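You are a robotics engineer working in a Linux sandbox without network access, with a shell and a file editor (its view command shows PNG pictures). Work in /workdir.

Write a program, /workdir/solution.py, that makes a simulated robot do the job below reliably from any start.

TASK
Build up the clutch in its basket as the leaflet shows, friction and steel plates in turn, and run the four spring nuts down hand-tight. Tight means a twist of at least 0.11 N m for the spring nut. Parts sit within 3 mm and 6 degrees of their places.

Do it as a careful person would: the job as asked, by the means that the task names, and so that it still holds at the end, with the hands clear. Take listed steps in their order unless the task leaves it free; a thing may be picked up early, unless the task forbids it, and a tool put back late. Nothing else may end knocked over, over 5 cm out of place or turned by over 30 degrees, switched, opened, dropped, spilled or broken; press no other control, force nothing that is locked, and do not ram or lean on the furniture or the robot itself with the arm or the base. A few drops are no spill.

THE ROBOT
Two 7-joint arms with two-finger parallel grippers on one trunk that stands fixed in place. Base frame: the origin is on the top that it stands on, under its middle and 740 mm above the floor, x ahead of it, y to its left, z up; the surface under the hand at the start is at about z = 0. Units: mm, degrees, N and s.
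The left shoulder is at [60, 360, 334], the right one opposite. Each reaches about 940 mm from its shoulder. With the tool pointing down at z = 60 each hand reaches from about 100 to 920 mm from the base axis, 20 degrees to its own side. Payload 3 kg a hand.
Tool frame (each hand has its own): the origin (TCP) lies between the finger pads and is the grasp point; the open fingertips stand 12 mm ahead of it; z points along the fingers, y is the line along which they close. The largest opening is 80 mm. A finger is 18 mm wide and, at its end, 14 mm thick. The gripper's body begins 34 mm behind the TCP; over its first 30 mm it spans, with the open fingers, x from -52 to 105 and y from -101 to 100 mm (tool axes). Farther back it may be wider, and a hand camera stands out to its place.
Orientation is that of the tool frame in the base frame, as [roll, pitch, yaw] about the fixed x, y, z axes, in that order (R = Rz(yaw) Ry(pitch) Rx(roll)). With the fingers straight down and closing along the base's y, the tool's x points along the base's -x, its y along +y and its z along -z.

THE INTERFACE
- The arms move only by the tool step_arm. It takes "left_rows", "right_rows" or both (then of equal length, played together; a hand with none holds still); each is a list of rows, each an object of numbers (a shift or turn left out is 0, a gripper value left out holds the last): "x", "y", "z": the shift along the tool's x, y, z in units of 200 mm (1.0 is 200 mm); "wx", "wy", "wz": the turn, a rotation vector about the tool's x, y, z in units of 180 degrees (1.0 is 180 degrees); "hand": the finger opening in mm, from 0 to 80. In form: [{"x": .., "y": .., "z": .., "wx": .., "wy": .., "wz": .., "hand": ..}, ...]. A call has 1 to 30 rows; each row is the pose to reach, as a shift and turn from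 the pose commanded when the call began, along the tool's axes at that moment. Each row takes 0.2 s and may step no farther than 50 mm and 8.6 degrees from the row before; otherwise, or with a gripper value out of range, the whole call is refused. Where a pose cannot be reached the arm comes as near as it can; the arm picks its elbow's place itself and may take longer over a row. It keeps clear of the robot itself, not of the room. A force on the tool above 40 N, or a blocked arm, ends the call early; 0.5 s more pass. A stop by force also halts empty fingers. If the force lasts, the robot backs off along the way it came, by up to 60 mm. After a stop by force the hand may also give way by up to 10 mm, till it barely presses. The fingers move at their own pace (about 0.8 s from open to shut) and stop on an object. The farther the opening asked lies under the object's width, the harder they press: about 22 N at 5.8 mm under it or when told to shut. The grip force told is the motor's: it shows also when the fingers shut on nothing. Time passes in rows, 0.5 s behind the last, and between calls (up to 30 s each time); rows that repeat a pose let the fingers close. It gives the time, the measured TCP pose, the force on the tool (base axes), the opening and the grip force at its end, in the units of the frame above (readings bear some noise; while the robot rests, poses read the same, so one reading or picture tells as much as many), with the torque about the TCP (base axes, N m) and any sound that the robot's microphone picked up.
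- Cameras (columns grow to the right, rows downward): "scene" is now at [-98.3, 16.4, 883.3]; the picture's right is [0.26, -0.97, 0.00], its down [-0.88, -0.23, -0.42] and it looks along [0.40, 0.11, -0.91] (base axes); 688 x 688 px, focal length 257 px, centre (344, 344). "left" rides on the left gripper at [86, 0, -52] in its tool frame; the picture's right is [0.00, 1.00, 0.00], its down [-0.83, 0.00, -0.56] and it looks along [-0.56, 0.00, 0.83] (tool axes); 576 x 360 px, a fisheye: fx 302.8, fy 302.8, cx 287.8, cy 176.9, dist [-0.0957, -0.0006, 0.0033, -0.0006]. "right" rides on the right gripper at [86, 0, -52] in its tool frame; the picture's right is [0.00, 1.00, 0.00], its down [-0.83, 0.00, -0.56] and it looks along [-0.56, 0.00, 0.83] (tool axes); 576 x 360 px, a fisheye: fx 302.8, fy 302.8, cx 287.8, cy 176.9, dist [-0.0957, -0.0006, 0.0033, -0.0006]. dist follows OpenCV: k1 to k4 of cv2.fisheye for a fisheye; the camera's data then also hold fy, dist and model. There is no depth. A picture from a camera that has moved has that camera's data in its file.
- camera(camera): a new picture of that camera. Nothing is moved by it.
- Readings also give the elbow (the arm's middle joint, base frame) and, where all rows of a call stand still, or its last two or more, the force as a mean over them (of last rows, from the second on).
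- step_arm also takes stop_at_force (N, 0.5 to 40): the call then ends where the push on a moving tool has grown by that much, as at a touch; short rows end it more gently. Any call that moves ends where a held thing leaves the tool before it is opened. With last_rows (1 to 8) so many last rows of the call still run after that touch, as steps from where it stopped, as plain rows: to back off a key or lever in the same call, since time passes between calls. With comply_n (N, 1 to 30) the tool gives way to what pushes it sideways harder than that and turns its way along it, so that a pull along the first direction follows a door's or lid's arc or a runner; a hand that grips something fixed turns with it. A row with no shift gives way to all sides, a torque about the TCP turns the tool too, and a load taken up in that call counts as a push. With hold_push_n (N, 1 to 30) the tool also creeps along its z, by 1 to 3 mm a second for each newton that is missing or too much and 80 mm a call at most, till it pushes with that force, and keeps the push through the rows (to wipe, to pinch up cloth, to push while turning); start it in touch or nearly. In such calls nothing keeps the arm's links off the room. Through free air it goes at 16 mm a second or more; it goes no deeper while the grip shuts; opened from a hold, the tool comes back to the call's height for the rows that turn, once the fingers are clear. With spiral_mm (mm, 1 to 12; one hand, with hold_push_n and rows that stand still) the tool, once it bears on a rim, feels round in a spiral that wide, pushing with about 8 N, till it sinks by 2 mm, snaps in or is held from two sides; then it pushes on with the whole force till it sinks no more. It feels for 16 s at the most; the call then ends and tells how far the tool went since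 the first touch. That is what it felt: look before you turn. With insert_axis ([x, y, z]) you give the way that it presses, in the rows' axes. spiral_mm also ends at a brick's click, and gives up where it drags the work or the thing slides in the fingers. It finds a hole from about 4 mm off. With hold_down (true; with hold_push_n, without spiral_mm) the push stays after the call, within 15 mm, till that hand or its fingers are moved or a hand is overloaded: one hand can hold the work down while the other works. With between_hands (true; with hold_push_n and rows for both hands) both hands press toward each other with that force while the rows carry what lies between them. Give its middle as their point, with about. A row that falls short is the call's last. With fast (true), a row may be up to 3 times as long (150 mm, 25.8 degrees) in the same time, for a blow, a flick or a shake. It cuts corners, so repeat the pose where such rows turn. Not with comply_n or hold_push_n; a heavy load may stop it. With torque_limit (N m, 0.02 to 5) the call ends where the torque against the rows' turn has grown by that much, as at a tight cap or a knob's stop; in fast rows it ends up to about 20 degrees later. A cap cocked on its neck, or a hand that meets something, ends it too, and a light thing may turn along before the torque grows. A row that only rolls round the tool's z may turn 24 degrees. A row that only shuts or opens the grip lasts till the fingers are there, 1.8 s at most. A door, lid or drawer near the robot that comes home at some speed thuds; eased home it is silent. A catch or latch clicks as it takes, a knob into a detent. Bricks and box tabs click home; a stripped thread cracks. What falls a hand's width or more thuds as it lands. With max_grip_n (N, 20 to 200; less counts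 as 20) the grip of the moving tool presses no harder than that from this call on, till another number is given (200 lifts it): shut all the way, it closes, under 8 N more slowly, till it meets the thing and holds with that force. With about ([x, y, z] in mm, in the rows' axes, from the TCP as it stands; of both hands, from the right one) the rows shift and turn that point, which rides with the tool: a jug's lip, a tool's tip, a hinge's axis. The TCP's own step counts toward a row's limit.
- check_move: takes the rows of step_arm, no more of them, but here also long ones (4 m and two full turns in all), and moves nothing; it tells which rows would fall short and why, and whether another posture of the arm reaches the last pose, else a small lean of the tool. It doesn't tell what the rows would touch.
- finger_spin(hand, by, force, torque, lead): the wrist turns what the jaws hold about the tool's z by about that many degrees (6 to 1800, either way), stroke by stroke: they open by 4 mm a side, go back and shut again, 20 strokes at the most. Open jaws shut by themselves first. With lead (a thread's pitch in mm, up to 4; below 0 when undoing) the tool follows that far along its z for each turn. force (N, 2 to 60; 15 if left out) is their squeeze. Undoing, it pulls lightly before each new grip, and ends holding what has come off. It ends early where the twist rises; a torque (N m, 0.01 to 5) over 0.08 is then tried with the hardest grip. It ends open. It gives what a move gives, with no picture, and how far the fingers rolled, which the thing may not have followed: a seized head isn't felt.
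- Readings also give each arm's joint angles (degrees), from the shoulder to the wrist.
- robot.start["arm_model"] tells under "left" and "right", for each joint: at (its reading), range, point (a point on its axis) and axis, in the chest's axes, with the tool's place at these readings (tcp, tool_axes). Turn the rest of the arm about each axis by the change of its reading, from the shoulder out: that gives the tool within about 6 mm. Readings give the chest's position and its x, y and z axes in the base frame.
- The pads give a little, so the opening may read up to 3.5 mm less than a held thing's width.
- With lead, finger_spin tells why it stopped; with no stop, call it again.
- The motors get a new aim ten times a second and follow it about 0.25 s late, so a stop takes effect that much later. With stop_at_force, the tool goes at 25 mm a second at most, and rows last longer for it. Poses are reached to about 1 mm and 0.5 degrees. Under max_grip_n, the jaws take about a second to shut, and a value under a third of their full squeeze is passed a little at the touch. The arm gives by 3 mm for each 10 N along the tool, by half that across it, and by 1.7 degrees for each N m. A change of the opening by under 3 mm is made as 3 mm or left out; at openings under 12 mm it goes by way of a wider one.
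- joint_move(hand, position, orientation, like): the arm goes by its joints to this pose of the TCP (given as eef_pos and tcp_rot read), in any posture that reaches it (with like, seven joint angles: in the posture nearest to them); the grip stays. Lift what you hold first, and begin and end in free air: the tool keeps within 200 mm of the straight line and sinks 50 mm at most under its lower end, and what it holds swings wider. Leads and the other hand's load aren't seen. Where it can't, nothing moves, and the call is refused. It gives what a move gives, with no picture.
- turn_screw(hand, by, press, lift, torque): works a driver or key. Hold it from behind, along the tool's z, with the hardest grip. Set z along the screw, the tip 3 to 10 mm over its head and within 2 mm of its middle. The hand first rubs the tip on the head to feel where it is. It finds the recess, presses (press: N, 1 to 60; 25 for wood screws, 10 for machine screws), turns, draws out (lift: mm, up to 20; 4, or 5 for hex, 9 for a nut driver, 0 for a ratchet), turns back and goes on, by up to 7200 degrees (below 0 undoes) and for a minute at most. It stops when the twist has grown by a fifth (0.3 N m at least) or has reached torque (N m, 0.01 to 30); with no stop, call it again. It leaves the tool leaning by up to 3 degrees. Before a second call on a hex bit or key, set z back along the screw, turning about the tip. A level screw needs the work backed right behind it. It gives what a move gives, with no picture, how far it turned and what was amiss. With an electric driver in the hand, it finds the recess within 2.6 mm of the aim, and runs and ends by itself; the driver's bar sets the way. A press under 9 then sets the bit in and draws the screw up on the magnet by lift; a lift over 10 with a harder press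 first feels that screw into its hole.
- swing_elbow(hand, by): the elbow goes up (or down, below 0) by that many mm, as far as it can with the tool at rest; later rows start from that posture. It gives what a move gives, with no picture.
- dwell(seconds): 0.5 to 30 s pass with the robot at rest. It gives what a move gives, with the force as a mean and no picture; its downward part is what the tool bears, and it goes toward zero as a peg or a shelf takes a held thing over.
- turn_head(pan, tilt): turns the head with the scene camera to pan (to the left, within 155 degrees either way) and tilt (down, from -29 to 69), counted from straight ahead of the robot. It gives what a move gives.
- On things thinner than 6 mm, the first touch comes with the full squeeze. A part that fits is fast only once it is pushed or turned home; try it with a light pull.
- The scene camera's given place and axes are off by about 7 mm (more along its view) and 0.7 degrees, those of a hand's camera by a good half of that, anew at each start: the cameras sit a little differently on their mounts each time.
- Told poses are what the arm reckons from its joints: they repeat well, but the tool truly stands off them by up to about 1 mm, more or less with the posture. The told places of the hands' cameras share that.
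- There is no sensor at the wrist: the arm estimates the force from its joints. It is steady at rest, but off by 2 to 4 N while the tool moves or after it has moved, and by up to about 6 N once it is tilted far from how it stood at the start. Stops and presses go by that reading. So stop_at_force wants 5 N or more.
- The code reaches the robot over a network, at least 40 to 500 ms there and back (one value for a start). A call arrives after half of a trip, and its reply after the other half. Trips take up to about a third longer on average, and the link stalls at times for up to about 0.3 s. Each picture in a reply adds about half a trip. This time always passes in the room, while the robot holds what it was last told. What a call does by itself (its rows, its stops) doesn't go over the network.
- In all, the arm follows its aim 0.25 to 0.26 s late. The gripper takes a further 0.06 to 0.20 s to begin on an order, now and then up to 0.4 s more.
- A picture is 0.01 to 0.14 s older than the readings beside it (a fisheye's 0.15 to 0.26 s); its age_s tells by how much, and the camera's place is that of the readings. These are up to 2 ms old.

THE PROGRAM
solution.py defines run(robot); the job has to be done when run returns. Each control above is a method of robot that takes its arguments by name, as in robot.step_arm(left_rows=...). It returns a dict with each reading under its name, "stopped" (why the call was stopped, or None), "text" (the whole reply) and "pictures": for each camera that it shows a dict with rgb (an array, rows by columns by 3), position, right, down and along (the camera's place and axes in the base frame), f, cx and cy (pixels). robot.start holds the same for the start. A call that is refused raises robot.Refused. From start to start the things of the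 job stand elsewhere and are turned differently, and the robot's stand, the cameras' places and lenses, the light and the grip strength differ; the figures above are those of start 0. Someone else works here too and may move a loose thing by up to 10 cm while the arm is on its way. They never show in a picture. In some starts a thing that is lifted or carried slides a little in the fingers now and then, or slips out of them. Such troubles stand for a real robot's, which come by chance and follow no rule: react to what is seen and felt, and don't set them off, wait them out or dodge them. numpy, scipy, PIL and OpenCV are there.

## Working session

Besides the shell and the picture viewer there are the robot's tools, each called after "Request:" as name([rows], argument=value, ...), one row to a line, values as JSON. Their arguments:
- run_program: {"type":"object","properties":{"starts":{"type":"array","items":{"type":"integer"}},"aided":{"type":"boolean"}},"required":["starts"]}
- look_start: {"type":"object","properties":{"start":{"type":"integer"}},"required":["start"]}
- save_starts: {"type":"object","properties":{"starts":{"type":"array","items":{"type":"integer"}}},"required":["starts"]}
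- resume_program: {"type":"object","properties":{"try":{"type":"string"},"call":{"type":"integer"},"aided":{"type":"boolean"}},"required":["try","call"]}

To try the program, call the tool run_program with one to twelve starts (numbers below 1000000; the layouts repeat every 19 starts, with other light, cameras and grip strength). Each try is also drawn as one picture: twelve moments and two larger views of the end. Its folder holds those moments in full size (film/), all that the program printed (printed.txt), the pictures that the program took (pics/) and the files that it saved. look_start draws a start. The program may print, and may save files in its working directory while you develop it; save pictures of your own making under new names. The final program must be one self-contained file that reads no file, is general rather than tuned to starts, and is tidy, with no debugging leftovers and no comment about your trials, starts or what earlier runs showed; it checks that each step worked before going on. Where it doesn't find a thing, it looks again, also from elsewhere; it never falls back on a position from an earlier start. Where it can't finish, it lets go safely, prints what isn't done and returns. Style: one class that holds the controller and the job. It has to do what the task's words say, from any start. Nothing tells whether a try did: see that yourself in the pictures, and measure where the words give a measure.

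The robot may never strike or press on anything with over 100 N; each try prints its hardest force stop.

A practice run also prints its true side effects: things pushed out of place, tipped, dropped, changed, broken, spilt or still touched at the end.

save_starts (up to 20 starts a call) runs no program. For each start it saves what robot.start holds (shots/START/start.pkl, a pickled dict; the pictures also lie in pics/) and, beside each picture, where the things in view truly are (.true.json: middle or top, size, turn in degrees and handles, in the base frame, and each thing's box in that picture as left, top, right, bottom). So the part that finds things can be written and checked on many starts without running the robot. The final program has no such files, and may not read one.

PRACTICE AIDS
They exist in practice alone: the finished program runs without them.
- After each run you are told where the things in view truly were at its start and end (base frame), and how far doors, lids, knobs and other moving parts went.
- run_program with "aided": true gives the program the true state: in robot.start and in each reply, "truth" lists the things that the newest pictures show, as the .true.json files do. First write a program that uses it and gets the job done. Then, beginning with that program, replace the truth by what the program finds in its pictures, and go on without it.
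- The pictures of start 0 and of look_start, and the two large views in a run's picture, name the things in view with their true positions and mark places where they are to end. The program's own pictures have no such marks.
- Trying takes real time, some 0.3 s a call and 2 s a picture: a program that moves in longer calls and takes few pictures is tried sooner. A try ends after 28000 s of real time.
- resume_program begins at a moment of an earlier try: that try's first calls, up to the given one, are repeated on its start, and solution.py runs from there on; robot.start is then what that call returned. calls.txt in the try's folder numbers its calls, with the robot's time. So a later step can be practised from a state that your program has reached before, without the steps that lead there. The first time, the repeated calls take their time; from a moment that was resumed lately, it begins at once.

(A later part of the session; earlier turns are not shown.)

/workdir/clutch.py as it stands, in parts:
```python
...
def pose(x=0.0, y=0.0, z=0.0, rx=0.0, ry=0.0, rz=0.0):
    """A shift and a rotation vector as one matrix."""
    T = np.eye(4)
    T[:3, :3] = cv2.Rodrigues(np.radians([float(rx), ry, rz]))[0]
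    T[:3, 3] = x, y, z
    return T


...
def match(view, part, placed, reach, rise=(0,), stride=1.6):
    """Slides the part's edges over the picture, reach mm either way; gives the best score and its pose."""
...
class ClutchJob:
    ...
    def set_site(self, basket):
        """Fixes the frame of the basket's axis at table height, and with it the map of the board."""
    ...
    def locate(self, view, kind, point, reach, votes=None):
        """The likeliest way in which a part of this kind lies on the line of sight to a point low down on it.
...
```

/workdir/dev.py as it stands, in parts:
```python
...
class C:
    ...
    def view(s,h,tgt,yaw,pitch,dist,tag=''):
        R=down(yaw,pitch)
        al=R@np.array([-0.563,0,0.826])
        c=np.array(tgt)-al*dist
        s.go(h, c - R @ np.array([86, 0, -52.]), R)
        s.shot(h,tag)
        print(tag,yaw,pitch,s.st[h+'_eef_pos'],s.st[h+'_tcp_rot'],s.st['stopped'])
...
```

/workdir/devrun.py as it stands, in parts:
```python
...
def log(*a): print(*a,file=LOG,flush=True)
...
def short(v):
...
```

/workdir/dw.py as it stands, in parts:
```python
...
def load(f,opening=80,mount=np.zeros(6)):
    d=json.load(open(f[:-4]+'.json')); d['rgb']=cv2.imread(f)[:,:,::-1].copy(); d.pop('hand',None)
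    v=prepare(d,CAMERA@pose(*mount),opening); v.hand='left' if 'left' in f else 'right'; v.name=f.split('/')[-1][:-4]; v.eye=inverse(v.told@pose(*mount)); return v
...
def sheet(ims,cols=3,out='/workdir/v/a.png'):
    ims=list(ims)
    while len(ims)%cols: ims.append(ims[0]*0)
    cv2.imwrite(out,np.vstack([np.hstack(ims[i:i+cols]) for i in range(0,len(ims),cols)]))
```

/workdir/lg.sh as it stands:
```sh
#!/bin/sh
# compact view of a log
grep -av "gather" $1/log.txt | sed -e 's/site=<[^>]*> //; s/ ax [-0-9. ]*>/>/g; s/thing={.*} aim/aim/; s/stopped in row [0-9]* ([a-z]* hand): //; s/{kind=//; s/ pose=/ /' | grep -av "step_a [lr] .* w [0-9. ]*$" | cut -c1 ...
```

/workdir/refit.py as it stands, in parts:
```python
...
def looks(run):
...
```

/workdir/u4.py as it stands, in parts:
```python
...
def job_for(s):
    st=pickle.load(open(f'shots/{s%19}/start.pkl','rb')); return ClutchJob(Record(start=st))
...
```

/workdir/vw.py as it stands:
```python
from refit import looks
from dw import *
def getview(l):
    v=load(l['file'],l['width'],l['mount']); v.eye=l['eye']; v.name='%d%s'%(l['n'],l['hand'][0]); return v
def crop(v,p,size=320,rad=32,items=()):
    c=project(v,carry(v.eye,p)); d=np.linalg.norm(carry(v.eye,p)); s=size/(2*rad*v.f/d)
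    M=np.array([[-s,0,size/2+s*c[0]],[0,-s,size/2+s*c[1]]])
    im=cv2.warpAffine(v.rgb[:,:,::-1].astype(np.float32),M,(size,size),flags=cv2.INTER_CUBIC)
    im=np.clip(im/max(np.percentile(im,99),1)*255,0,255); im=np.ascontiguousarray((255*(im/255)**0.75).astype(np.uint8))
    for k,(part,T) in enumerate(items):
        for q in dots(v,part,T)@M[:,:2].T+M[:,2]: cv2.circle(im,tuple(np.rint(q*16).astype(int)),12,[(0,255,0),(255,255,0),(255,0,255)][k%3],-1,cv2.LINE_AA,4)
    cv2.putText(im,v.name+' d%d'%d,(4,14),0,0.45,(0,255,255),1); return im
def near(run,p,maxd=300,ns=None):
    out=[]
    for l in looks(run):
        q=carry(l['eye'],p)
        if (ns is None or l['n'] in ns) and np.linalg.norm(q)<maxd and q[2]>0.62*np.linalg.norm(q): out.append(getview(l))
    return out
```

```bash
cd /workdir; cat > q7.py <<'E'
from devrun import *
import glob
D=[pickle.load(open(f,'rb')) for f in sorted(glob.glob('v/cand_*'))]
def ok(r,truth): return any(np.linalg.norm(np.array(t[0])-r.T[:3,3])<4 for t in truth)
SC={'old':lambda r:np.sort(r.shares)[1],
 'vis':lambda r:np.mean(r.shares*r.vis),
 'visnew':lambda r:np.mean(r.shares*r.vis*(0.3+0.7*r.nw)),
 'visnewroom':lambda r:np.mean(r.shares*r.vis*(0.3+0.7*r.nw))-0.03*max(-r.room-3,0),
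 'agree':lambda r:r.agree/4,
 'old+ag':lambda r:np.sort(r.shares*r.vis)[1]+r.agree/4,
 }
print(' '*22,*['%-11s'%k for k in SC])
for s,kind,truth,R in sorted(D,key=lambda d:d[1]):
    out=[]
    for k,f in SC.items():
        g=[f(r) for r in R if ok(r,truth)]; b=[f(r) for r in R if not any(np.linalg.norm(np.array(t[0])-r.T[:3,3])<10 for t in truth)]
        out.append('%s/%.2f%s'%('%.2f'%max(g) if g else ' -- ',max(b,default=0),'!' if g and max(g)<max(b,default=0) else ' '))
    g=[i for i,r in enumerate(R) if ok(r,truth)]
    print('%4s %-9s %-7s'%(s,kind[:9],g[0] if g else 'MISS' if truth else 'none'),*['%-11s'%o for o in out],truth[-1][0] if truth else '', 'room %.1f'%R[g[0]].room if g else '')
E
python3 q7.py
```

```text
                       old         vis         visnew      visnewroom  agree       old+ag     
 102 bearing   0       0.37/0.20   0.33/0.25   0.24/0.24   0.24/0.19   0.39/0.19   0.71/0.33   [252.0, 84.0, 73.0] room -0.4
 104 bearing   0       0.42/0.16   0.36/0.30   0.29/0.29   0.17/0.29!  0.36/0.20   0.71/0.36   [297.0, 90.0, 71.0] room -29.0
 105 bearing   0       0.35/0.13   0.36/0.30   0.27/0.28!  0.27/0.28!  0.37/0.19   0.73/0.28   [298.0, 81.0, 74.0] room -0.3
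 105 bearing   0       0.41/0.15   0.40/0.30   0.30/0.28   0.30/0.28   0.40/0.19   0.81/0.28   [298.0, 79.0, 74.0] room -0.3
 106 bearing   0       0.40/0.15   0.32/0.29   0.25/0.24   0.16/0.21!  0.35/0.20   0.68/0.33   [298.0, 90.0, 71.0] room -29.1
  99 bearing   0       0.34/0.17   0.24/0.28!  0.24/0.27!  0.24/0.19   0.46/0.24   0.66/0.36   [331.0, 41.0, 14.0] room -2.1
  21 hub       0       0.36/0.11   0.36/0.08   0.31/0.08   0.31/0.08   0.32/0.09   0.67/0.16   [289.0, 167.0, 101.0] room 0.3
  24 hub       MISS     -- /0.18    -- /0.15    -- /0.15    -- /0.15    -- /0.16    -- /0.30   [295.0, 268.0, 42.0] 
  27 hub       0       0.30/0.09   0.31/0.10   0.30/0.09   0.30/0.09   0.30/0.11   0.59/0.18   [259.0, 235.0, 68.0] room -0.8
  30 hub       0       0.28/0.11   0.30/0.12   0.29/0.11   0.29/0.09   0.28/0.11   0.56/0.20   [273.0, 246.0, 65.0] room -0.4
 100 hub       0       0.40/0.10   0.34/0.08   0.33/0.08   -0.03/0.08! 0.31/0.11   0.66/0.18   [298.0, 254.0, 47.0] room -15.1
 100 lifter    MISS     -- /0.33    -- /0.24    -- /0.22    -- /0.22    -- /0.20    -- /0.29   [270.0, 10.0, 14.0] 
 101 lifter    MISS     -- /0.30    -- /0.21    -- /0.21    -- /0.19    -- /0.23    -- /0.30   [262.0, 0.0, 14.0] 
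 102 lifter    MISS     -- /0.20    -- /0.21    -- /0.21    -- /0.15    -- /0.25    -- /0.36   [224.0, 14.0, 14.0] 
 103 lifter    0       0.41/0.17   0.37/0.19   0.35/0.19   -0.03/0.14! 0.33/0.23   0.63/0.27   [287.0, 37.0, 24.0] room -15.6
 101 nut       0       0.60/0.11   0.40/0.14   0.35/0.11   0.35/0.11   0.31/0.14   0.70/0.23   (322, 62, 35) room 2.1
 103 nut       23      0.35/0.32   0.26/0.21   0.24/0.16   0.24/0.16   0.14/0.18!  0.40/0.40   [317.0, 125.0, 74.0] room -1.1
 104 nut       0       0.30/0.15   0.27/0.23   0.18/0.17   0.18/0.14   0.15/0.11   0.42/0.24   (260.5, 85, 74) room -2.8
 105 nut       1       0.33/0.17   0.26/0.26!  0.23/0.24!  0.23/0.18   0.14/0.15!  0.32/0.29   [325.0, 139.0, 74.0] room 0.5
 105 nut       0       0.43/0.19   0.24/0.19   0.20/0.14   0.17/0.14   0.17/0.11   0.33/0.27   [335.0, 183.0, 35.0] room -12.5
 106 nut       5       0.34/0.33   0.35/0.31   0.24/0.29!  0.24/0.29!  0.21/0.25!  0.55/0.54   [295.0, 120.0, 107.0] room 1.6
  98 nut       0       0.36/0.16   0.28/0.17   0.22/0.12   0.22/0.12   0.25/0.15   0.55/0.29   [289.0, 82.0, 74.0] room -1.4
  99 nut       none     -- /0.19    -- /0.26    -- /0.18    -- /0.18    -- /0.13    -- /0.28    
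 101 pin       none     -- /0.49    -- /0.33    -- /0.29    -- /0.29    -- /0.32    -- /0.63    
 107 pin       0       0.30/0.47!  0.24/0.29!  0.20/0.14   0.20/0.14   0.23/0.25!  0.45/0.54!  [292.0, 91.0, 74.0] room 0.8
 107 pin       0       0.34/0.47!  0.23/0.26!  0.21/0.14   0.21/0.11   0.24/0.25!  0.47/0.50!  [289.0, 91.0, 74.0] room 0.4
  98 pin       0       0.34/0.52!  0.26/0.22   0.22/0.11   -0.23/0.11! 0.37/0.22   0.62/0.43   [298.0, 96.0, 75.0] room -36.0
  98 pin       0       0.31/0.46!  0.31/0.23   0.23/0.13   0.23/0.08   0.21/0.23!  0.48/0.43   [268.0, 86.0, 74.0] room -0.5
  98 pin       0       0.18/0.45!  0.19/0.24!  0.17/0.13   0.17/0.09   0.20/0.23!  0.37/0.43!  [286.0, 100.0, 74.0] room -0.4
 100 pressure  0       0.48/0.14   0.48/0.14   0.45/0.14   0.45/0.12   0.36/0.18   0.82/0.29   [301.0, 221.0, 53.0] room -0.4
  98 pressure  0       0.50/0.17   0.44/0.17   0.43/0.17   0.43/0.13   0.34/0.21   0.83/0.29   [303.0, 235.0, 48.0] room -1.1
  99 pressure  1       0.55/0.16   0.38/0.15   0.37/0.15   0.07/0.15!  0.35/0.26   0.80/0.34   [355.0, 229.0, 29.0] room -13.0
 101 spring    0       0.50/0.22   0.40/0.29   0.38/0.25   0.38/0.15   0.35/0.17   0.73/0.33   [304.0, 38.0, 18.0] room -0.4
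 102 spring    none     -- /0.37    -- /0.22    -- /0.22    -- /0.18    -- /0.18    -- /0.31    
 103 spring    0       0.43/0.24   0.41/0.26   0.34/0.26   0.34/0.17   0.39/0.19   0.79/0.33   [301.0, 95.0, 75.0] room -1.1
 104 spring    none     -- /0.23    -- /0.24    -- /0.21    -- /0.17    -- /0.17    -- /0.31    
 105 spring    0       0.40/0.24   0.34/0.22   0.33/0.20   0.33/0.17   0.35/0.18   0.60/0.31   [282.0, 48.0, 21.0] room -1.5
 105 spring    none     -- /0.20    -- /0.24    -- /0.22    -- /0.16    -- /0.17    -- /0.28    
 106 spring    0       0.43/0.22   0.39/0.27   0.38/0.25   0.38/0.25   0.45/0.20   0.78/0.33   (374, 81, 21) room -0.6
 107 spring    0       0.44/0.20   0.35/0.24   0.32/0.21   0.25/0.16   0.41/0.25   0.64/0.41   [317.0, 63.0, 39.0] room -14.7
 107 spring    none     -- /0.21    -- /0.24    -- /0.22    -- /0.17    -- /0.21    -- /0.36    
  98 spring    0       0.49/0.20   0.41/0.22   0.40/0.21   0.40/0.14   0.50/0.20   0.93/0.35   [228.0, 49.0, 21.0] room -0.8
  99 spring    none     -- /0.23    -- /0.27    -- /0.24    -- /0.15    -- /0.19    -- /0.33    
  20 washer    0       0.61/0.18   0.51/0.22   0.51/0.21   0.51/0.21   0.62/0.36   1.15/0.50   [317.0, 18.0, 15.0] room -0.4
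  21 washer    0       0.58/0.19   0.40/0.22   0.39/0.22   0.39/0.22   0.46/0.39   0.75/0.53   [332.0, 37.0, 14.0] room -0.7
  22 washer    0       0.48/0.22   0.33/0.24   0.30/0.24   0.30/0.22   0.41/0.35   0.62/0.55   [329.0, 41.0, 11.0] room -0.1
  23 washer    0       0.52/0.17   0.35/0.33   0.34/0.31   0.34/0.31   0.45/0.29   0.70/0.41   [329.0, 38.0, 14.0] room -0.6
  24 washer    0       0.39/0.20   0.49/0.22   0.44/0.22   0.44/0.22   0.57/0.41   0.96/0.59   [290.0, 120.0, 56.0] room -0.1
  25 washer    0       0.72/0.16   0.46/0.29   0.44/0.26   0.02/0.18!  0.53/0.31   0.98/0.39   [282.0, 130.0, 45.0] room -17.5
  26 washer    0       0.59/0.19   0.55/0.25   0.54/0.25   0.54/0.21   0.59/0.37   1.12/0.53   [252.0, 99.0, 45.0] room -0.3
  27 washer    0       0.58/0.26   0.51/0.21   0.50/0.21   0.50/0.20   0.70/0.36   1.20/0.52   [301.0, 100.0, 45.0] room -0.6
  28 washer    0       0.46/0.21   0.45/0.34   0.39/0.33   0.39/0.33   0.54/0.37   0.96/0.57   [281.0, 133.0, 56.0] room -0.6
  29 washer    0       0.68/0.21   0.46/0.26   0.45/0.24   0.45/0.24   0.61/0.33   1.07/0.54   [317.0, 123.0, 45.0] room -1.2
  30 washer    MISS     -- /0.21    -- /0.24    -- /0.24    -- /0.24    -- /0.37    -- /0.51   [363.0, 13.0, 15.0] 
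  31 washer    MISS     -- /0.15    -- /0.28    -- /0.27    -- /0.27    -- /0.27    -- /0.34   [305.0, -2.0, 11.0] 
  96 washer    0       0.53/0.21   0.43/0.22   0.43/0.22   0.43/0.20   0.48/0.28   0.98/0.43   (319, 13.7, 14) room -1.6
  97 washer    0       0.64/0.18   0.48/0.23   0.47/0.23   0.47/0.23   0.56/0.37   0.96/0.55   [329.0, 29.0, 15.0] room -0.4
```

```bash
cd /workdir; python3 - <<'E'
s=open('q7.py').read()
a=s.index("SC={"); b=s.index("print(' '*22")
s=s[:a]+"""old=lambda r:np.sort(r.shares)[1]
mv=lambda r:np.linalg.norm(r.T[:3,3]-r.T0[:3,3])
SC={'old':old,'mv':lambda r:old(r)-0.04*max(mv(r)-4,0),'dz':lambda r:old(r)*(r.T0[2,3]-r.T[2,3]<5),
'nw':lambda r:np.sort(r.shares*(0.4+0.6*r.nw))[1],'nwmv':lambda r:np.sort(r.shares*(0.4+0.6*r.nw))[1]-0.03*max(mv(r)-4,0),
'visq':lambda r:np.sort(r.shares*r.vis**.5)[1]-0.03*max(mv(r)-4,0)}
"""+s[b:]
open('q7.py','w').write(s)
E
python3 q7.py | grep -v "washer\|hub\|pressure" | cut -c1-100
```

```text
                       old         mv          dz          nw          nwmv        visq       
 102 bearing   0       0.37/0.20   0.37/0.20   0.37/0.20   0.27/0.12   0.27/0.12   0.32/0.20   [252.
 104 bearing   0       0.42/0.16   0.42/0.16   0.42/0.16   0.33/0.16   0.33/0.16   0.39/0.16   [297.
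 105 bearing   0       0.35/0.13   0.35/0.09   0.35/0.13   0.29/0.10   0.29/0.07   0.35/0.09   [298.
 105 bearing   0       0.41/0.15   0.41/0.07   0.41/0.15   0.33/0.11   0.32/0.06   0.41/0.07   [298.
 106 bearing   0       0.40/0.15   0.39/0.15   0.40/0.15   0.30/0.15   0.29/0.13   0.36/0.15   [298.
  99 bearing   0       0.34/0.17   0.34/0.17   0.34/0.17   0.32/0.16   0.32/0.16   0.26/0.15   [331.
 100 lifter    MISS     -- /0.33    -- /0.10    -- /0.33    -- /0.20    -- /0.10    -- /0.08   [270.
 101 lifter    MISS     -- /0.30    -- /0.09    -- /0.30    -- /0.15    -- /0.09    -- /0.09   [262.
 102 lifter    MISS     -- /0.20    -- /0.13    -- /0.20    -- /0.14    -- /0.13    -- /0.13   [224.
 103 lifter    0       0.41/0.17   0.34/0.11   0.00/0.15!  0.39/0.14   0.34/0.11   0.29/0.09   [287.
 101 nut       0       0.60/0.11   0.58/0.11   0.58/0.11   0.55/0.10   0.53/0.09   0.47/0.11   (322,
 103 nut       23      0.35/0.32   0.35/0.22   0.35/0.22   0.30/0.20   0.30/0.18   0.27/0.22   [317.
 104 nut       0       0.30/0.15   0.30/0.14   0.30/0.15   0.22/0.12   0.22/0.11   0.30/0.14   (260.
 105 nut       1       0.33/0.17   0.33/0.17   0.33/0.17   0.24/0.13   0.24/0.13   0.28/0.17   [325.
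 105 nut       0       0.43/0.19   0.42/0.19   0.43/0.19   0.36/0.13   0.34/0.13   0.26/0.19   [335.
 106 nut       5       0.34/0.33   0.34/0.33   0.34/0.33   0.24/0.33!  0.24/0.33!  0.34/0.33   [295.
  98 nut       0       0.36/0.16   0.36/0.16   0.36/0.16   0.30/0.13   0.30/0.13   0.33/0.16   [289.
  99 nut       none     -- /0.19    -- /0.19    -- /0.19    -- /0.14    -- /0.14    -- /0.19    
 101 pin       none     -- /0.49    -- /0.40    -- /0.46    -- /0.40    -- /0.36    -- /0.35    
 107 pin       0       0.30/0.47!  0.30/0.30!  0.30/0.20   0.24/0.19   0.24/0.14   0.29/0.24   [292.
 107 pin       0       0.34/0.47!  0.34/0.28   0.34/0.16   0.26/0.19   0.26/0.14   0.27/0.21   [289.
  98 pin       0       0.34/0.52!  0.34/0.30   0.34/0.22   0.28/0.21   0.28/0.11   0.29/0.17   [298.
  98 pin       0       0.31/0.46!  0.31/0.24   0.31/0.19   0.25/0.19   0.25/0.08   0.30/0.15   [268.
  98 pin       0       0.18/0.45!  0.18/0.24!  0.18/0.17   0.15/0.19!  0.15/0.11   0.17/0.15   [286.
 101 spring    0       0.50/0.22   0.50/0.15   0.50/0.22   0.46/0.17   0.46/0.12   0.38/0.14   [304.
 102 spring    none     -- /0.37    -- /0.19    -- /0.20    -- /0.21    -- /0.15    -- /0.14    
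 103 spring    0       0.43/0.24   0.43/0.16   0.43/0.21   0.38/0.23   0.38/0.13   0.41/0.15   [301.
 104 spring    none     -- /0.23    -- /0.19    -- /0.23    -- /0.18    -- /0.14    -- /0.18    
 105 spring    0       0.40/0.24   0.40/0.24   0.40/0.24   0.40/0.18   0.40/0.18   0.34/0.14   [282.
 105 spring    none     -- /0.20    -- /0.17    -- /0.20    -- /0.15    -- /0.11    -- /0.13    
 106 spring    0       0.43/0.22   0.43/0.16   0.43/0.22   0.39/0.20   0.39/0.13   0.38/0.13   (374,
 107 spring    0       0.44/0.20   0.44/0.20   0.44/0.20   0.39/0.18   0.39/0.18   0.32/0.19   [317.
 107 spring    none     -- /0.21    -- /0.21    -- /0.21    -- /0.18    -- /0.18    -- /0.14    
  98 spring    0       0.49/0.20   0.49/0.15   0.49/0.20   0.49/0.16   0.48/0.13   0.46/0.14   [228.
  99 spring    none     -- /0.23    -- /0.19    -- /0.23    -- /0.18    -- /0.15    -- /0.17    
```

```bash
cd /workdir; for s in 100 101 102; do sh lg.sh runs/045_start$s 200 | sed -n '/FORCED lifter/,/== step 14/p' | grep -a "new.*lifter\|seen.*lifter\|plan  -> {\|sight\|sits" | sed 's/held=<[^>]*> //'; done; cat dw.py | head -60
```

```text
   new view410 lifter <266.75 8.55 14.31 yaw 53.2 lean 0.6> share=0.46 stray=False range=212.87}
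   sight view420 moved [-0.1  0.9  2.2  3.9  0.8 -2.2] <280.93 130.77 96.95 yaw -3.0 lean 4.0> [0.08] site 280.8 129.5 0.1 -0.3 hub -0.3 0.5 -0.6
   sits  -> False
   new view420 lifter <266.61 8.27 14.56 yaw 53.3 lean 0.8> share=0.43 stray=False range=199.56}
   sight view422 moved [ 0.2  0.4  1.4  0.7  3.1 -1.1] <280.69 130.36 96.22 yaw -2.0 lean 3.2> [0.08] site 281.0 129.4 0.2 -0.3 hub -0.3 0.5 -0.4
   sits  -> False
   sight view424 moved [-0.2 -0.1 -3.5 -3.6 -0.7 -1.7] <280.55 129.82 91.34 yaw -2.4 lean 3.7> [0.10] site 280.8 129.5 -0.1 -0.2 hub -0.1 0.4 -0.4
   sits  -> False
   new view442 lifter <268.19 8.15 13.70 yaw 53.3 lean 0.3> share=0.52 stray=False range=287.49}
   plan  -> {pose=<268.2 8.2 21.7 yaw 98.3 tilt 0.0> pitch=0 offset=[0, 0] cost=33.19 width=70.00 hand=right aim=fit goal=<280.7 129.9 102.8 yaw 134.5 tilt 0.3>}
   seen view445 lifter <269.19 11.83 15.72 yaw 53.2 lean 1.2> share=0.31 stray=False range=147.21}
   sight view454 moved [ 0.  -0.  -0.1 -0.3 -0.2  0.1] <281.76 127.43 115.90 yaw 89.7 lean 0.3> [0.38] site 280.9 129.6 0.1 -0.3 hub -0.1 0.3 -0.3
   sight view460 moved [ 0.3  0.6  0.1 -0.2 -0.2  0.2] <281.10 130.53 94.91 yaw -0.4 lean 0.2> [0.37] site 280.9 129.6 0.0 -0.2 hub -0.1 0.4 -0.1
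   sits  -> True
   new view325 lifter <259.91 -0.51 14.22 yaw 37.7 lean 0.7> share=0.41 stray=False range=219.40}
   sight view335 moved [ 1.   0.2  1.9 -0.2  3.   0.9] <283.22 130.55 96.67 yaw 0.7 lean 3.0> [0.08] site 282.3 130.6 0.2 -0.0 hub -0.3 0.2 0.1
   sits  -> False
   new view335 lifter <260.06 -0.56 14.45 yaw 37.7 lean 0.8> share=0.40 stray=False range=206.54}
   sight view337 moved [ 0.4  1.6 -0.2  0.6 -1.5 -2. ] <282.38 132.31 94.55 yaw -1.9 lean 1.6> [0.09] site 282.2 130.7 0.3 -0.1 hub -0.2 0.1 0.0
   sits  -> False
   sight view339 moved [ 0.2  0.8 -2.8 -5.2 -1.5 -2. ] <282.13 131.60 91.95 yaw -2.1 lean 5.4> [0.10] site 282.3 130.6 0.3 0.1 hub -0.1 0.1 -0.2
   sits  -> False
   new view357 lifter <261.47 -0.89 13.76 yaw 37.6 lean 0.3> share=0.49 stray=False range=292.14}
   plan  -> {pose=<261.5 -0.9 21.8 yaw 82.6 tilt 0.0> pitch=0 offset=[0, 0] cost=10.49 width=70.00 hand=right aim=fit goal=<282.1 130.6 102.8 yaw 135.0 tilt 0.3>}
   seen view360 lifter <262.46 2.89 15.42 yaw 37.7 lean 1.2> share=0.32 stray=False range=146.85}
   sight view368 moved [ 0.8 -0.  -0.2 -0.1 -0.1  0. ] <284.61 129.34 116.82 yaw 90.2 lean 0.5> [0.36] site 282.4 130.7 -0.1 -0.1 hub -0.2 0.1 0.1
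   sight view375 moved [-0.6  1.   0.3 -0.4 -0.1  0. ] <281.62 131.79 95.14 yaw 0.0 lean 0.4> [0.36] site 282.2 130.6 0.2 0.0 hub -0.1 0.2 -0.1
   sits  -> True
   new view402 lifter <222.65 12.80 14.25 yaw 45.8 lean 0.6> share=0.42 stray=False range=201.30}
   sight view412 moved [0.5 0.1 0.3 0.5 1.5 0.1] <232.03 129.78 95.10 yaw 0.1 lean 1.6> [0.07] site 231.6 129.9 0.2 0.4 hub -0.5 0.2 -0.3
   sits  -> False
   new view412 lifter <222.52 12.89 14.49 yaw 45.7 lean 0.7> share=0.39 stray=False range=187.48}
   sight view414 moved [ 0.3  0.2 -2.7 -2.2 -3.1 -1.4] <231.43 130.26 92.08 yaw -1.4 lean 3.8> [0.11] site 231.9 129.7 0.3 0.2 hub -0.4 0.1 -0.1
   sits  -> False
   sight view416 moved [-0.3  0.6 -3.4 -3.  -0.2 -1.7] <231.26 130.48 91.44 yaw -1.6 lean 3.0> [0.12] site 231.7 129.8 0.5 0.4 hub -0.3 0.1 -0.2
   sits  -> False
   new view434 lifter <222.73 12.07 13.74 yaw 45.7 lean 0.2> share=0.51 stray=False range=285.47}
   plan  -> {pose=<222.0 11.3 24.0 yaw -134.3 tilt 18.0> pitch=18 offset=[0, 0] cost=94.92 width=37.50 hand=left aim=stand goal=<381.9 49.2 24.2 yaw -90.0 til
   seen view439 lifter <223.09 13.17 15.80 yaw 45.2 lean 0.8> share=0.35 stray=False range=148.07}
   seen view449 lifter <381.88 49.17 15.25 yaw 89.7 lean 0.8> range=150.97 stray=False share=0.33}
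   plan  -> {pose=<381.9 49.2 22.9 yaw 134.7 tilt 0.0> pitch=0 offset=[0, 0] cost=13.90 width=70.00 hand=right aim=fit goal=<231.4 129.8 102.5 yaw 135.2 tilt 0.8>
   seen view454 lifter <380.46 52.20 15.92 yaw -0.0 lean 1.2> range=135.09 stray=False share=0.35}
   sight view462 moved [ 0.  -0.5 -0.  -0.  -0.1  0. ] <232.76 128.05 116.78 yaw 0.4 lean 1.4> [0.36] site 231.5 129.7 0.4 0.3 hub -0.4 0.1 -0.2
   sight view469 moved [-0.   1.5  0.2  0.2 -0.1 -0. ] <231.13 131.35 94.98 yaw 0.1 lean 0.3> [0.36] site 231.6 129.9 0.1 0.2 hub -0.3 0.3 -0.2
   sits  -> True
"""offline helpers"""
import json,glob,pickle,re,ast,time,sys
try: from clutch import *
except ImportError: from core import *
np.set_printoptions(precision=2,suppress=True,linewidth=170)
MOUNTS=pickle.load(open('/workdir/mounts.pkl','rb'))
def load(f,opening=80,mount=np.zeros(6)):
    d=json.load(open(f[:-4]+'.json')); d['rgb']=cv2.imread(f)[:,:,::-1].copy(); d.pop('hand',None)
    v=prepare(d,CAMERA@pose(*mount),opening); v.hand='left' if 'left' in f else 'right'; v.name=f.split('/')[-1][:-4]; v.eye=inverse(v.told@pose(*mount)); return v
def pics(s,c,cal=True): return [load(f,80,MOUNTS[s,c] if cal else np.zeros(6)) for f in sorted(glob.glob(f'/workdir/runs/014_start{s}/pics/*_{c}.png'))[1:]]
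NAMES={'thrust washer':'washer','clutch hub':'hub','lifter plate':'lifter','clutch spring':'spring','release bearing':'bearing','push pin':'pin','spring nut':'nut'}
TR={}
for l in open('/workdir/all_truth.txt'):
    if l.startswith('START'): s=int(l.split()[1]); TR[s]=[]; continue
    m=re.match(r'\s+([a-z ]+) (\[.*?\]) (\[.*?\]) (\S+) (\d+)',l); TR[s].append((NAMES.get(m[1],m[1]),np.array(ast.literal_eval(m[2])),float(m[4]),int(m[5])))
def dots(view,part,placed,others=()):
    T=view.eye@placed; P,_=edges(part,inverse(T)[:3,3]); P=carry(T,P); return project(view,P[in_sight(view,P,[(o,view.eye@t) for o,t in others])])
def overlay(view,items,size=400,margin=10,others=(),text='',whole=False):
    U=[dots(view,p,T,others) for p,T in items]
    A=np.vstack(U) if sum(map(len,U)) and not whole else np.array([[0,0],[576,360.]]); lo,hi=A.min(0)-margin,A.max(0)+margin; c=(lo+hi)/2; s=size/max(hi-lo)
    H=size*5//8 if whole else size
    M=np.array([[-s,0,size/2+s*c[0]],[0,-s,H/2+s*c[1]]])
    im=view.rgb[:,:,::-1].astype(np.float32); im=cv2.warpAffine(im,M,(size,H),flags=cv2.INTER_CUBIC)
    im=np.clip(im/np.percentile(im,99)*255,0,255); im=np.ascontiguousarray((255*(im/255)**0.75).astype(np.uint8))
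    for k,u in enumerate(U):
        for p in u@M[:,:2].T+M[:,2]: cv2.circle(im,tuple(np.rint(p*16).astype(int)),6 if whole else 12,[(0,255,0),(255,255,0),(255,0,255)][k%3],-1,cv2.LINE_AA,4)
    cv2.putText(im,getattr(view,'name','')+' '+text,(4,14),0,0.45,(0,255,255),1)
    return im
def sheet(ims,cols=3,out='/workdir/v/a.png'):
    ims=list(ims)
    while len(ims)%cols: ims.append(ims[0]*0)
    cv2.imwrite(out,np.vstack([np.hstack(ims[i:i+cols]) for i in range(0,len(ims),cols)]))
```

```bash
cd /workdir; cat > q8.py <<'E'
from vw import *
from u4 import job_for
import clutch
from devrun import short
w0=clutch.ways
def both(run,ns,P):
    L={l['n']:l for l in looks(run)}; j=job_for(int(run.split('start')[1]))
    for n in ns:
        l=L[n]; v=getview(l); j.set_site(l['site'] if l['site'] is not None else L[max(L)]['site']); out=[]
        for flip in (0,1):
            clutch.ways=lambda k:[w@pose(ry=180*flip) for w in w0(k)]
            r=j.locate(v,'lifter',np.array(P[n]),8); out.append(r)
        print(run,n,*['%.2f %s'%(r.share+0.05*i,short(r.pose)) for i,r in enumerate(out)],'rng %.0f'%out[0].range,flush=True)
    return v,out
ims=[]
for run in ['045_start%d'%s for s in (100,101,102,98,99,103,104,105,106,107)]:
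    P={}
    for l in open(f'runs/{run}/log.txt',errors='ignore'):
        m=re.match(r'\s+(new|seen) view(\d+) {kind=lifter pose=<(\S+) (\S+) (\S+)',l)
        if m and int(m[2])>25: P[int(m[2])]=[float(m[3]),float(m[4]),14]
    v,out=both(run,list(P),P)
    if len(ims)<4: ims.append(crop(v,out[0].pose[:3,3],330,48))
sheet(ims,4)
E
python3 q8.py | sed 's/ ax [-0-9. ]*>/>/'
```

```text
045_start100 401 0.53 <259.14 -5.26 13.80 yaw 89.7 lean 0.3> 0.45 <257.8 -6.5 11.4 yaw 89.7 tilt 0.9> rng 146
045_start100 410 0.46 <266.75 8.55 14.32 yaw 53.2 lean 0.6> 0.67 <268.2 9.6 13.2 yaw 53.2 tilt 0.0> rng 213
045_start100 420 0.43 <266.61 8.27 14.57 yaw 53.3 lean 0.8> 0.67 <268.1 9.3 13.3 yaw 53.3 tilt 0.1> rng 200
045_start100 442 0.52 <268.19 8.15 13.70 yaw 53.3 lean 0.3> 0.63 <268.6 9.3 13.1 yaw 53.3 tilt 0.1> rng 287
045_start100 445 0.31 <269.18 11.84 15.71 yaw 53.2 lean 1.2> 0.61 <269.4 9.6 13.7 yaw 53.2 tilt 0.1> rng 147
045_start101 316 0.45 <260.26 -4.44 13.45 yaw 90.0 lean 0.2> 0.22 <258.8 -5.7 11.2 yaw 89.9 tilt 1.2> rng 144
045_start101 325 0.41 <259.91 -0.51 14.23 yaw 37.7 lean 0.7> 0.63 <261.7 0.8 13.5 yaw 37.6 tilt 0.1> rng 219
045_start101 335 0.40 <260.06 -0.56 14.46 yaw 37.7 lean 0.8> 0.63 <261.8 0.8 13.4 yaw 37.6 tilt 0.1> rng 207
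045_start101 357 0.49 <261.47 -0.89 13.76 yaw 37.6 lean 0.3> 0.60 <262.1 0.5 13.2 yaw 37.6 tilt 0.0> rng 292
045_start101 360 0.32 <262.46 2.89 15.42 yaw 37.7 lean 1.2> 0.55 <262.0 0.9 13.4 yaw 37.7 tilt 0.1> rng 147
045_start102 393 0.54 <209.65 -5.04 14.07 yaw 90.2 lean 0.4> 0.36 <208.7 -5.9 11.0 yaw 90.1 tilt 0.7> rng 135
045_start102 402 0.42 <222.65 12.80 14.26 yaw 45.8 lean 0.6> 0.67 <224.2 13.8 13.4 yaw 45.7 tilt 0.0> rng 201
045_start102 412 0.39 <222.52 12.89 14.50 yaw 45.7 lean 0.7> 0.65 <224.0 14.0 13.3 yaw 45.6 tilt 0.1> rng 187
045_start102 434 0.51 <222.73 12.07 13.73 yaw 45.7 lean 0.2> 0.66 <224.0 13.4 13.2 yaw 45.7 tilt 0.1> rng 285
045_start102 439 0.35 <223.08 13.17 15.79 yaw 45.2 lean 0.8> 0.59 <223.7 13.8 13.4 yaw 45.2 tilt 0.2> rng 148
045_start102 449 0.33 <381.88 49.17 15.25 yaw 89.7 lean 0.8> 0.54 <382.0 50.3 13.4 yaw -0.2 tilt 0.1> rng 151
045_start102 454 0.35 <380.46 52.20 15.92 yaw -0.0 lean 1.2> 0.70 <381.9 50.8 13.7 yaw 0.1 tilt 0.2> rng 135
045_start98 321 0.47 <258.71 -4.88 13.61 yaw 90.3 lean 0.4> 0.31 <256.6 -6.2 12.0 yaw 0.2 tilt 1.0> rng 128
045_start99 366 0.50 <260.21 -3.80 13.75 yaw -0.2 lean 0.5> 0.26 <259.1 -4.7 11.0 yaw 89.7 tilt 0.8> rng 131
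045_start103 377 0.52 <258.96 -4.68 13.79 yaw 89.9 lean 0.5> 0.44 <257.7 -5.8 11.1 yaw -0.1 tilt 0.9> rng 133
045_start103 386 0.24 <284.09 34.48 20.63 yaw 5.0 lean 0.1> 0.29 <283.7 35.8 20.6 yaw 1.3 tilt 0.2> rng 184
045_start103 400 0.15 <285.99 33.32 13.22 yaw 9.3 lean 0.2> 0.13 <286.3 34.3 13.5 yaw 8.7 tilt 0.1> rng 155
045_start104 319 0.49 <260.45 -4.37 14.06 yaw 0.1 lean 0.5> 0.42 <259.2 -5.5 11.6 yaw 90.0 tilt 0.7> rng 148
045_start105 419 0.42 <260.88 -5.03 13.70 yaw 0.1 lean 0.4> 0.33 <259.6 -6.3 11.4 yaw 90.0 tilt 1.0> rng 139
045_start106 368 0.50 <259.06 -5.09 13.78 yaw -0.0 lean 0.4> 0.45 <257.8 -6.2 11.3 yaw 90.0 tilt 0.9> rng 141
045_start107 386 0.51 <260.37 -4.92 13.74 yaw -0.3 lean 0.4> 0.45 <259.0 -6.1 11.4 yaw 89.5 tilt 1.0> rng 143
```

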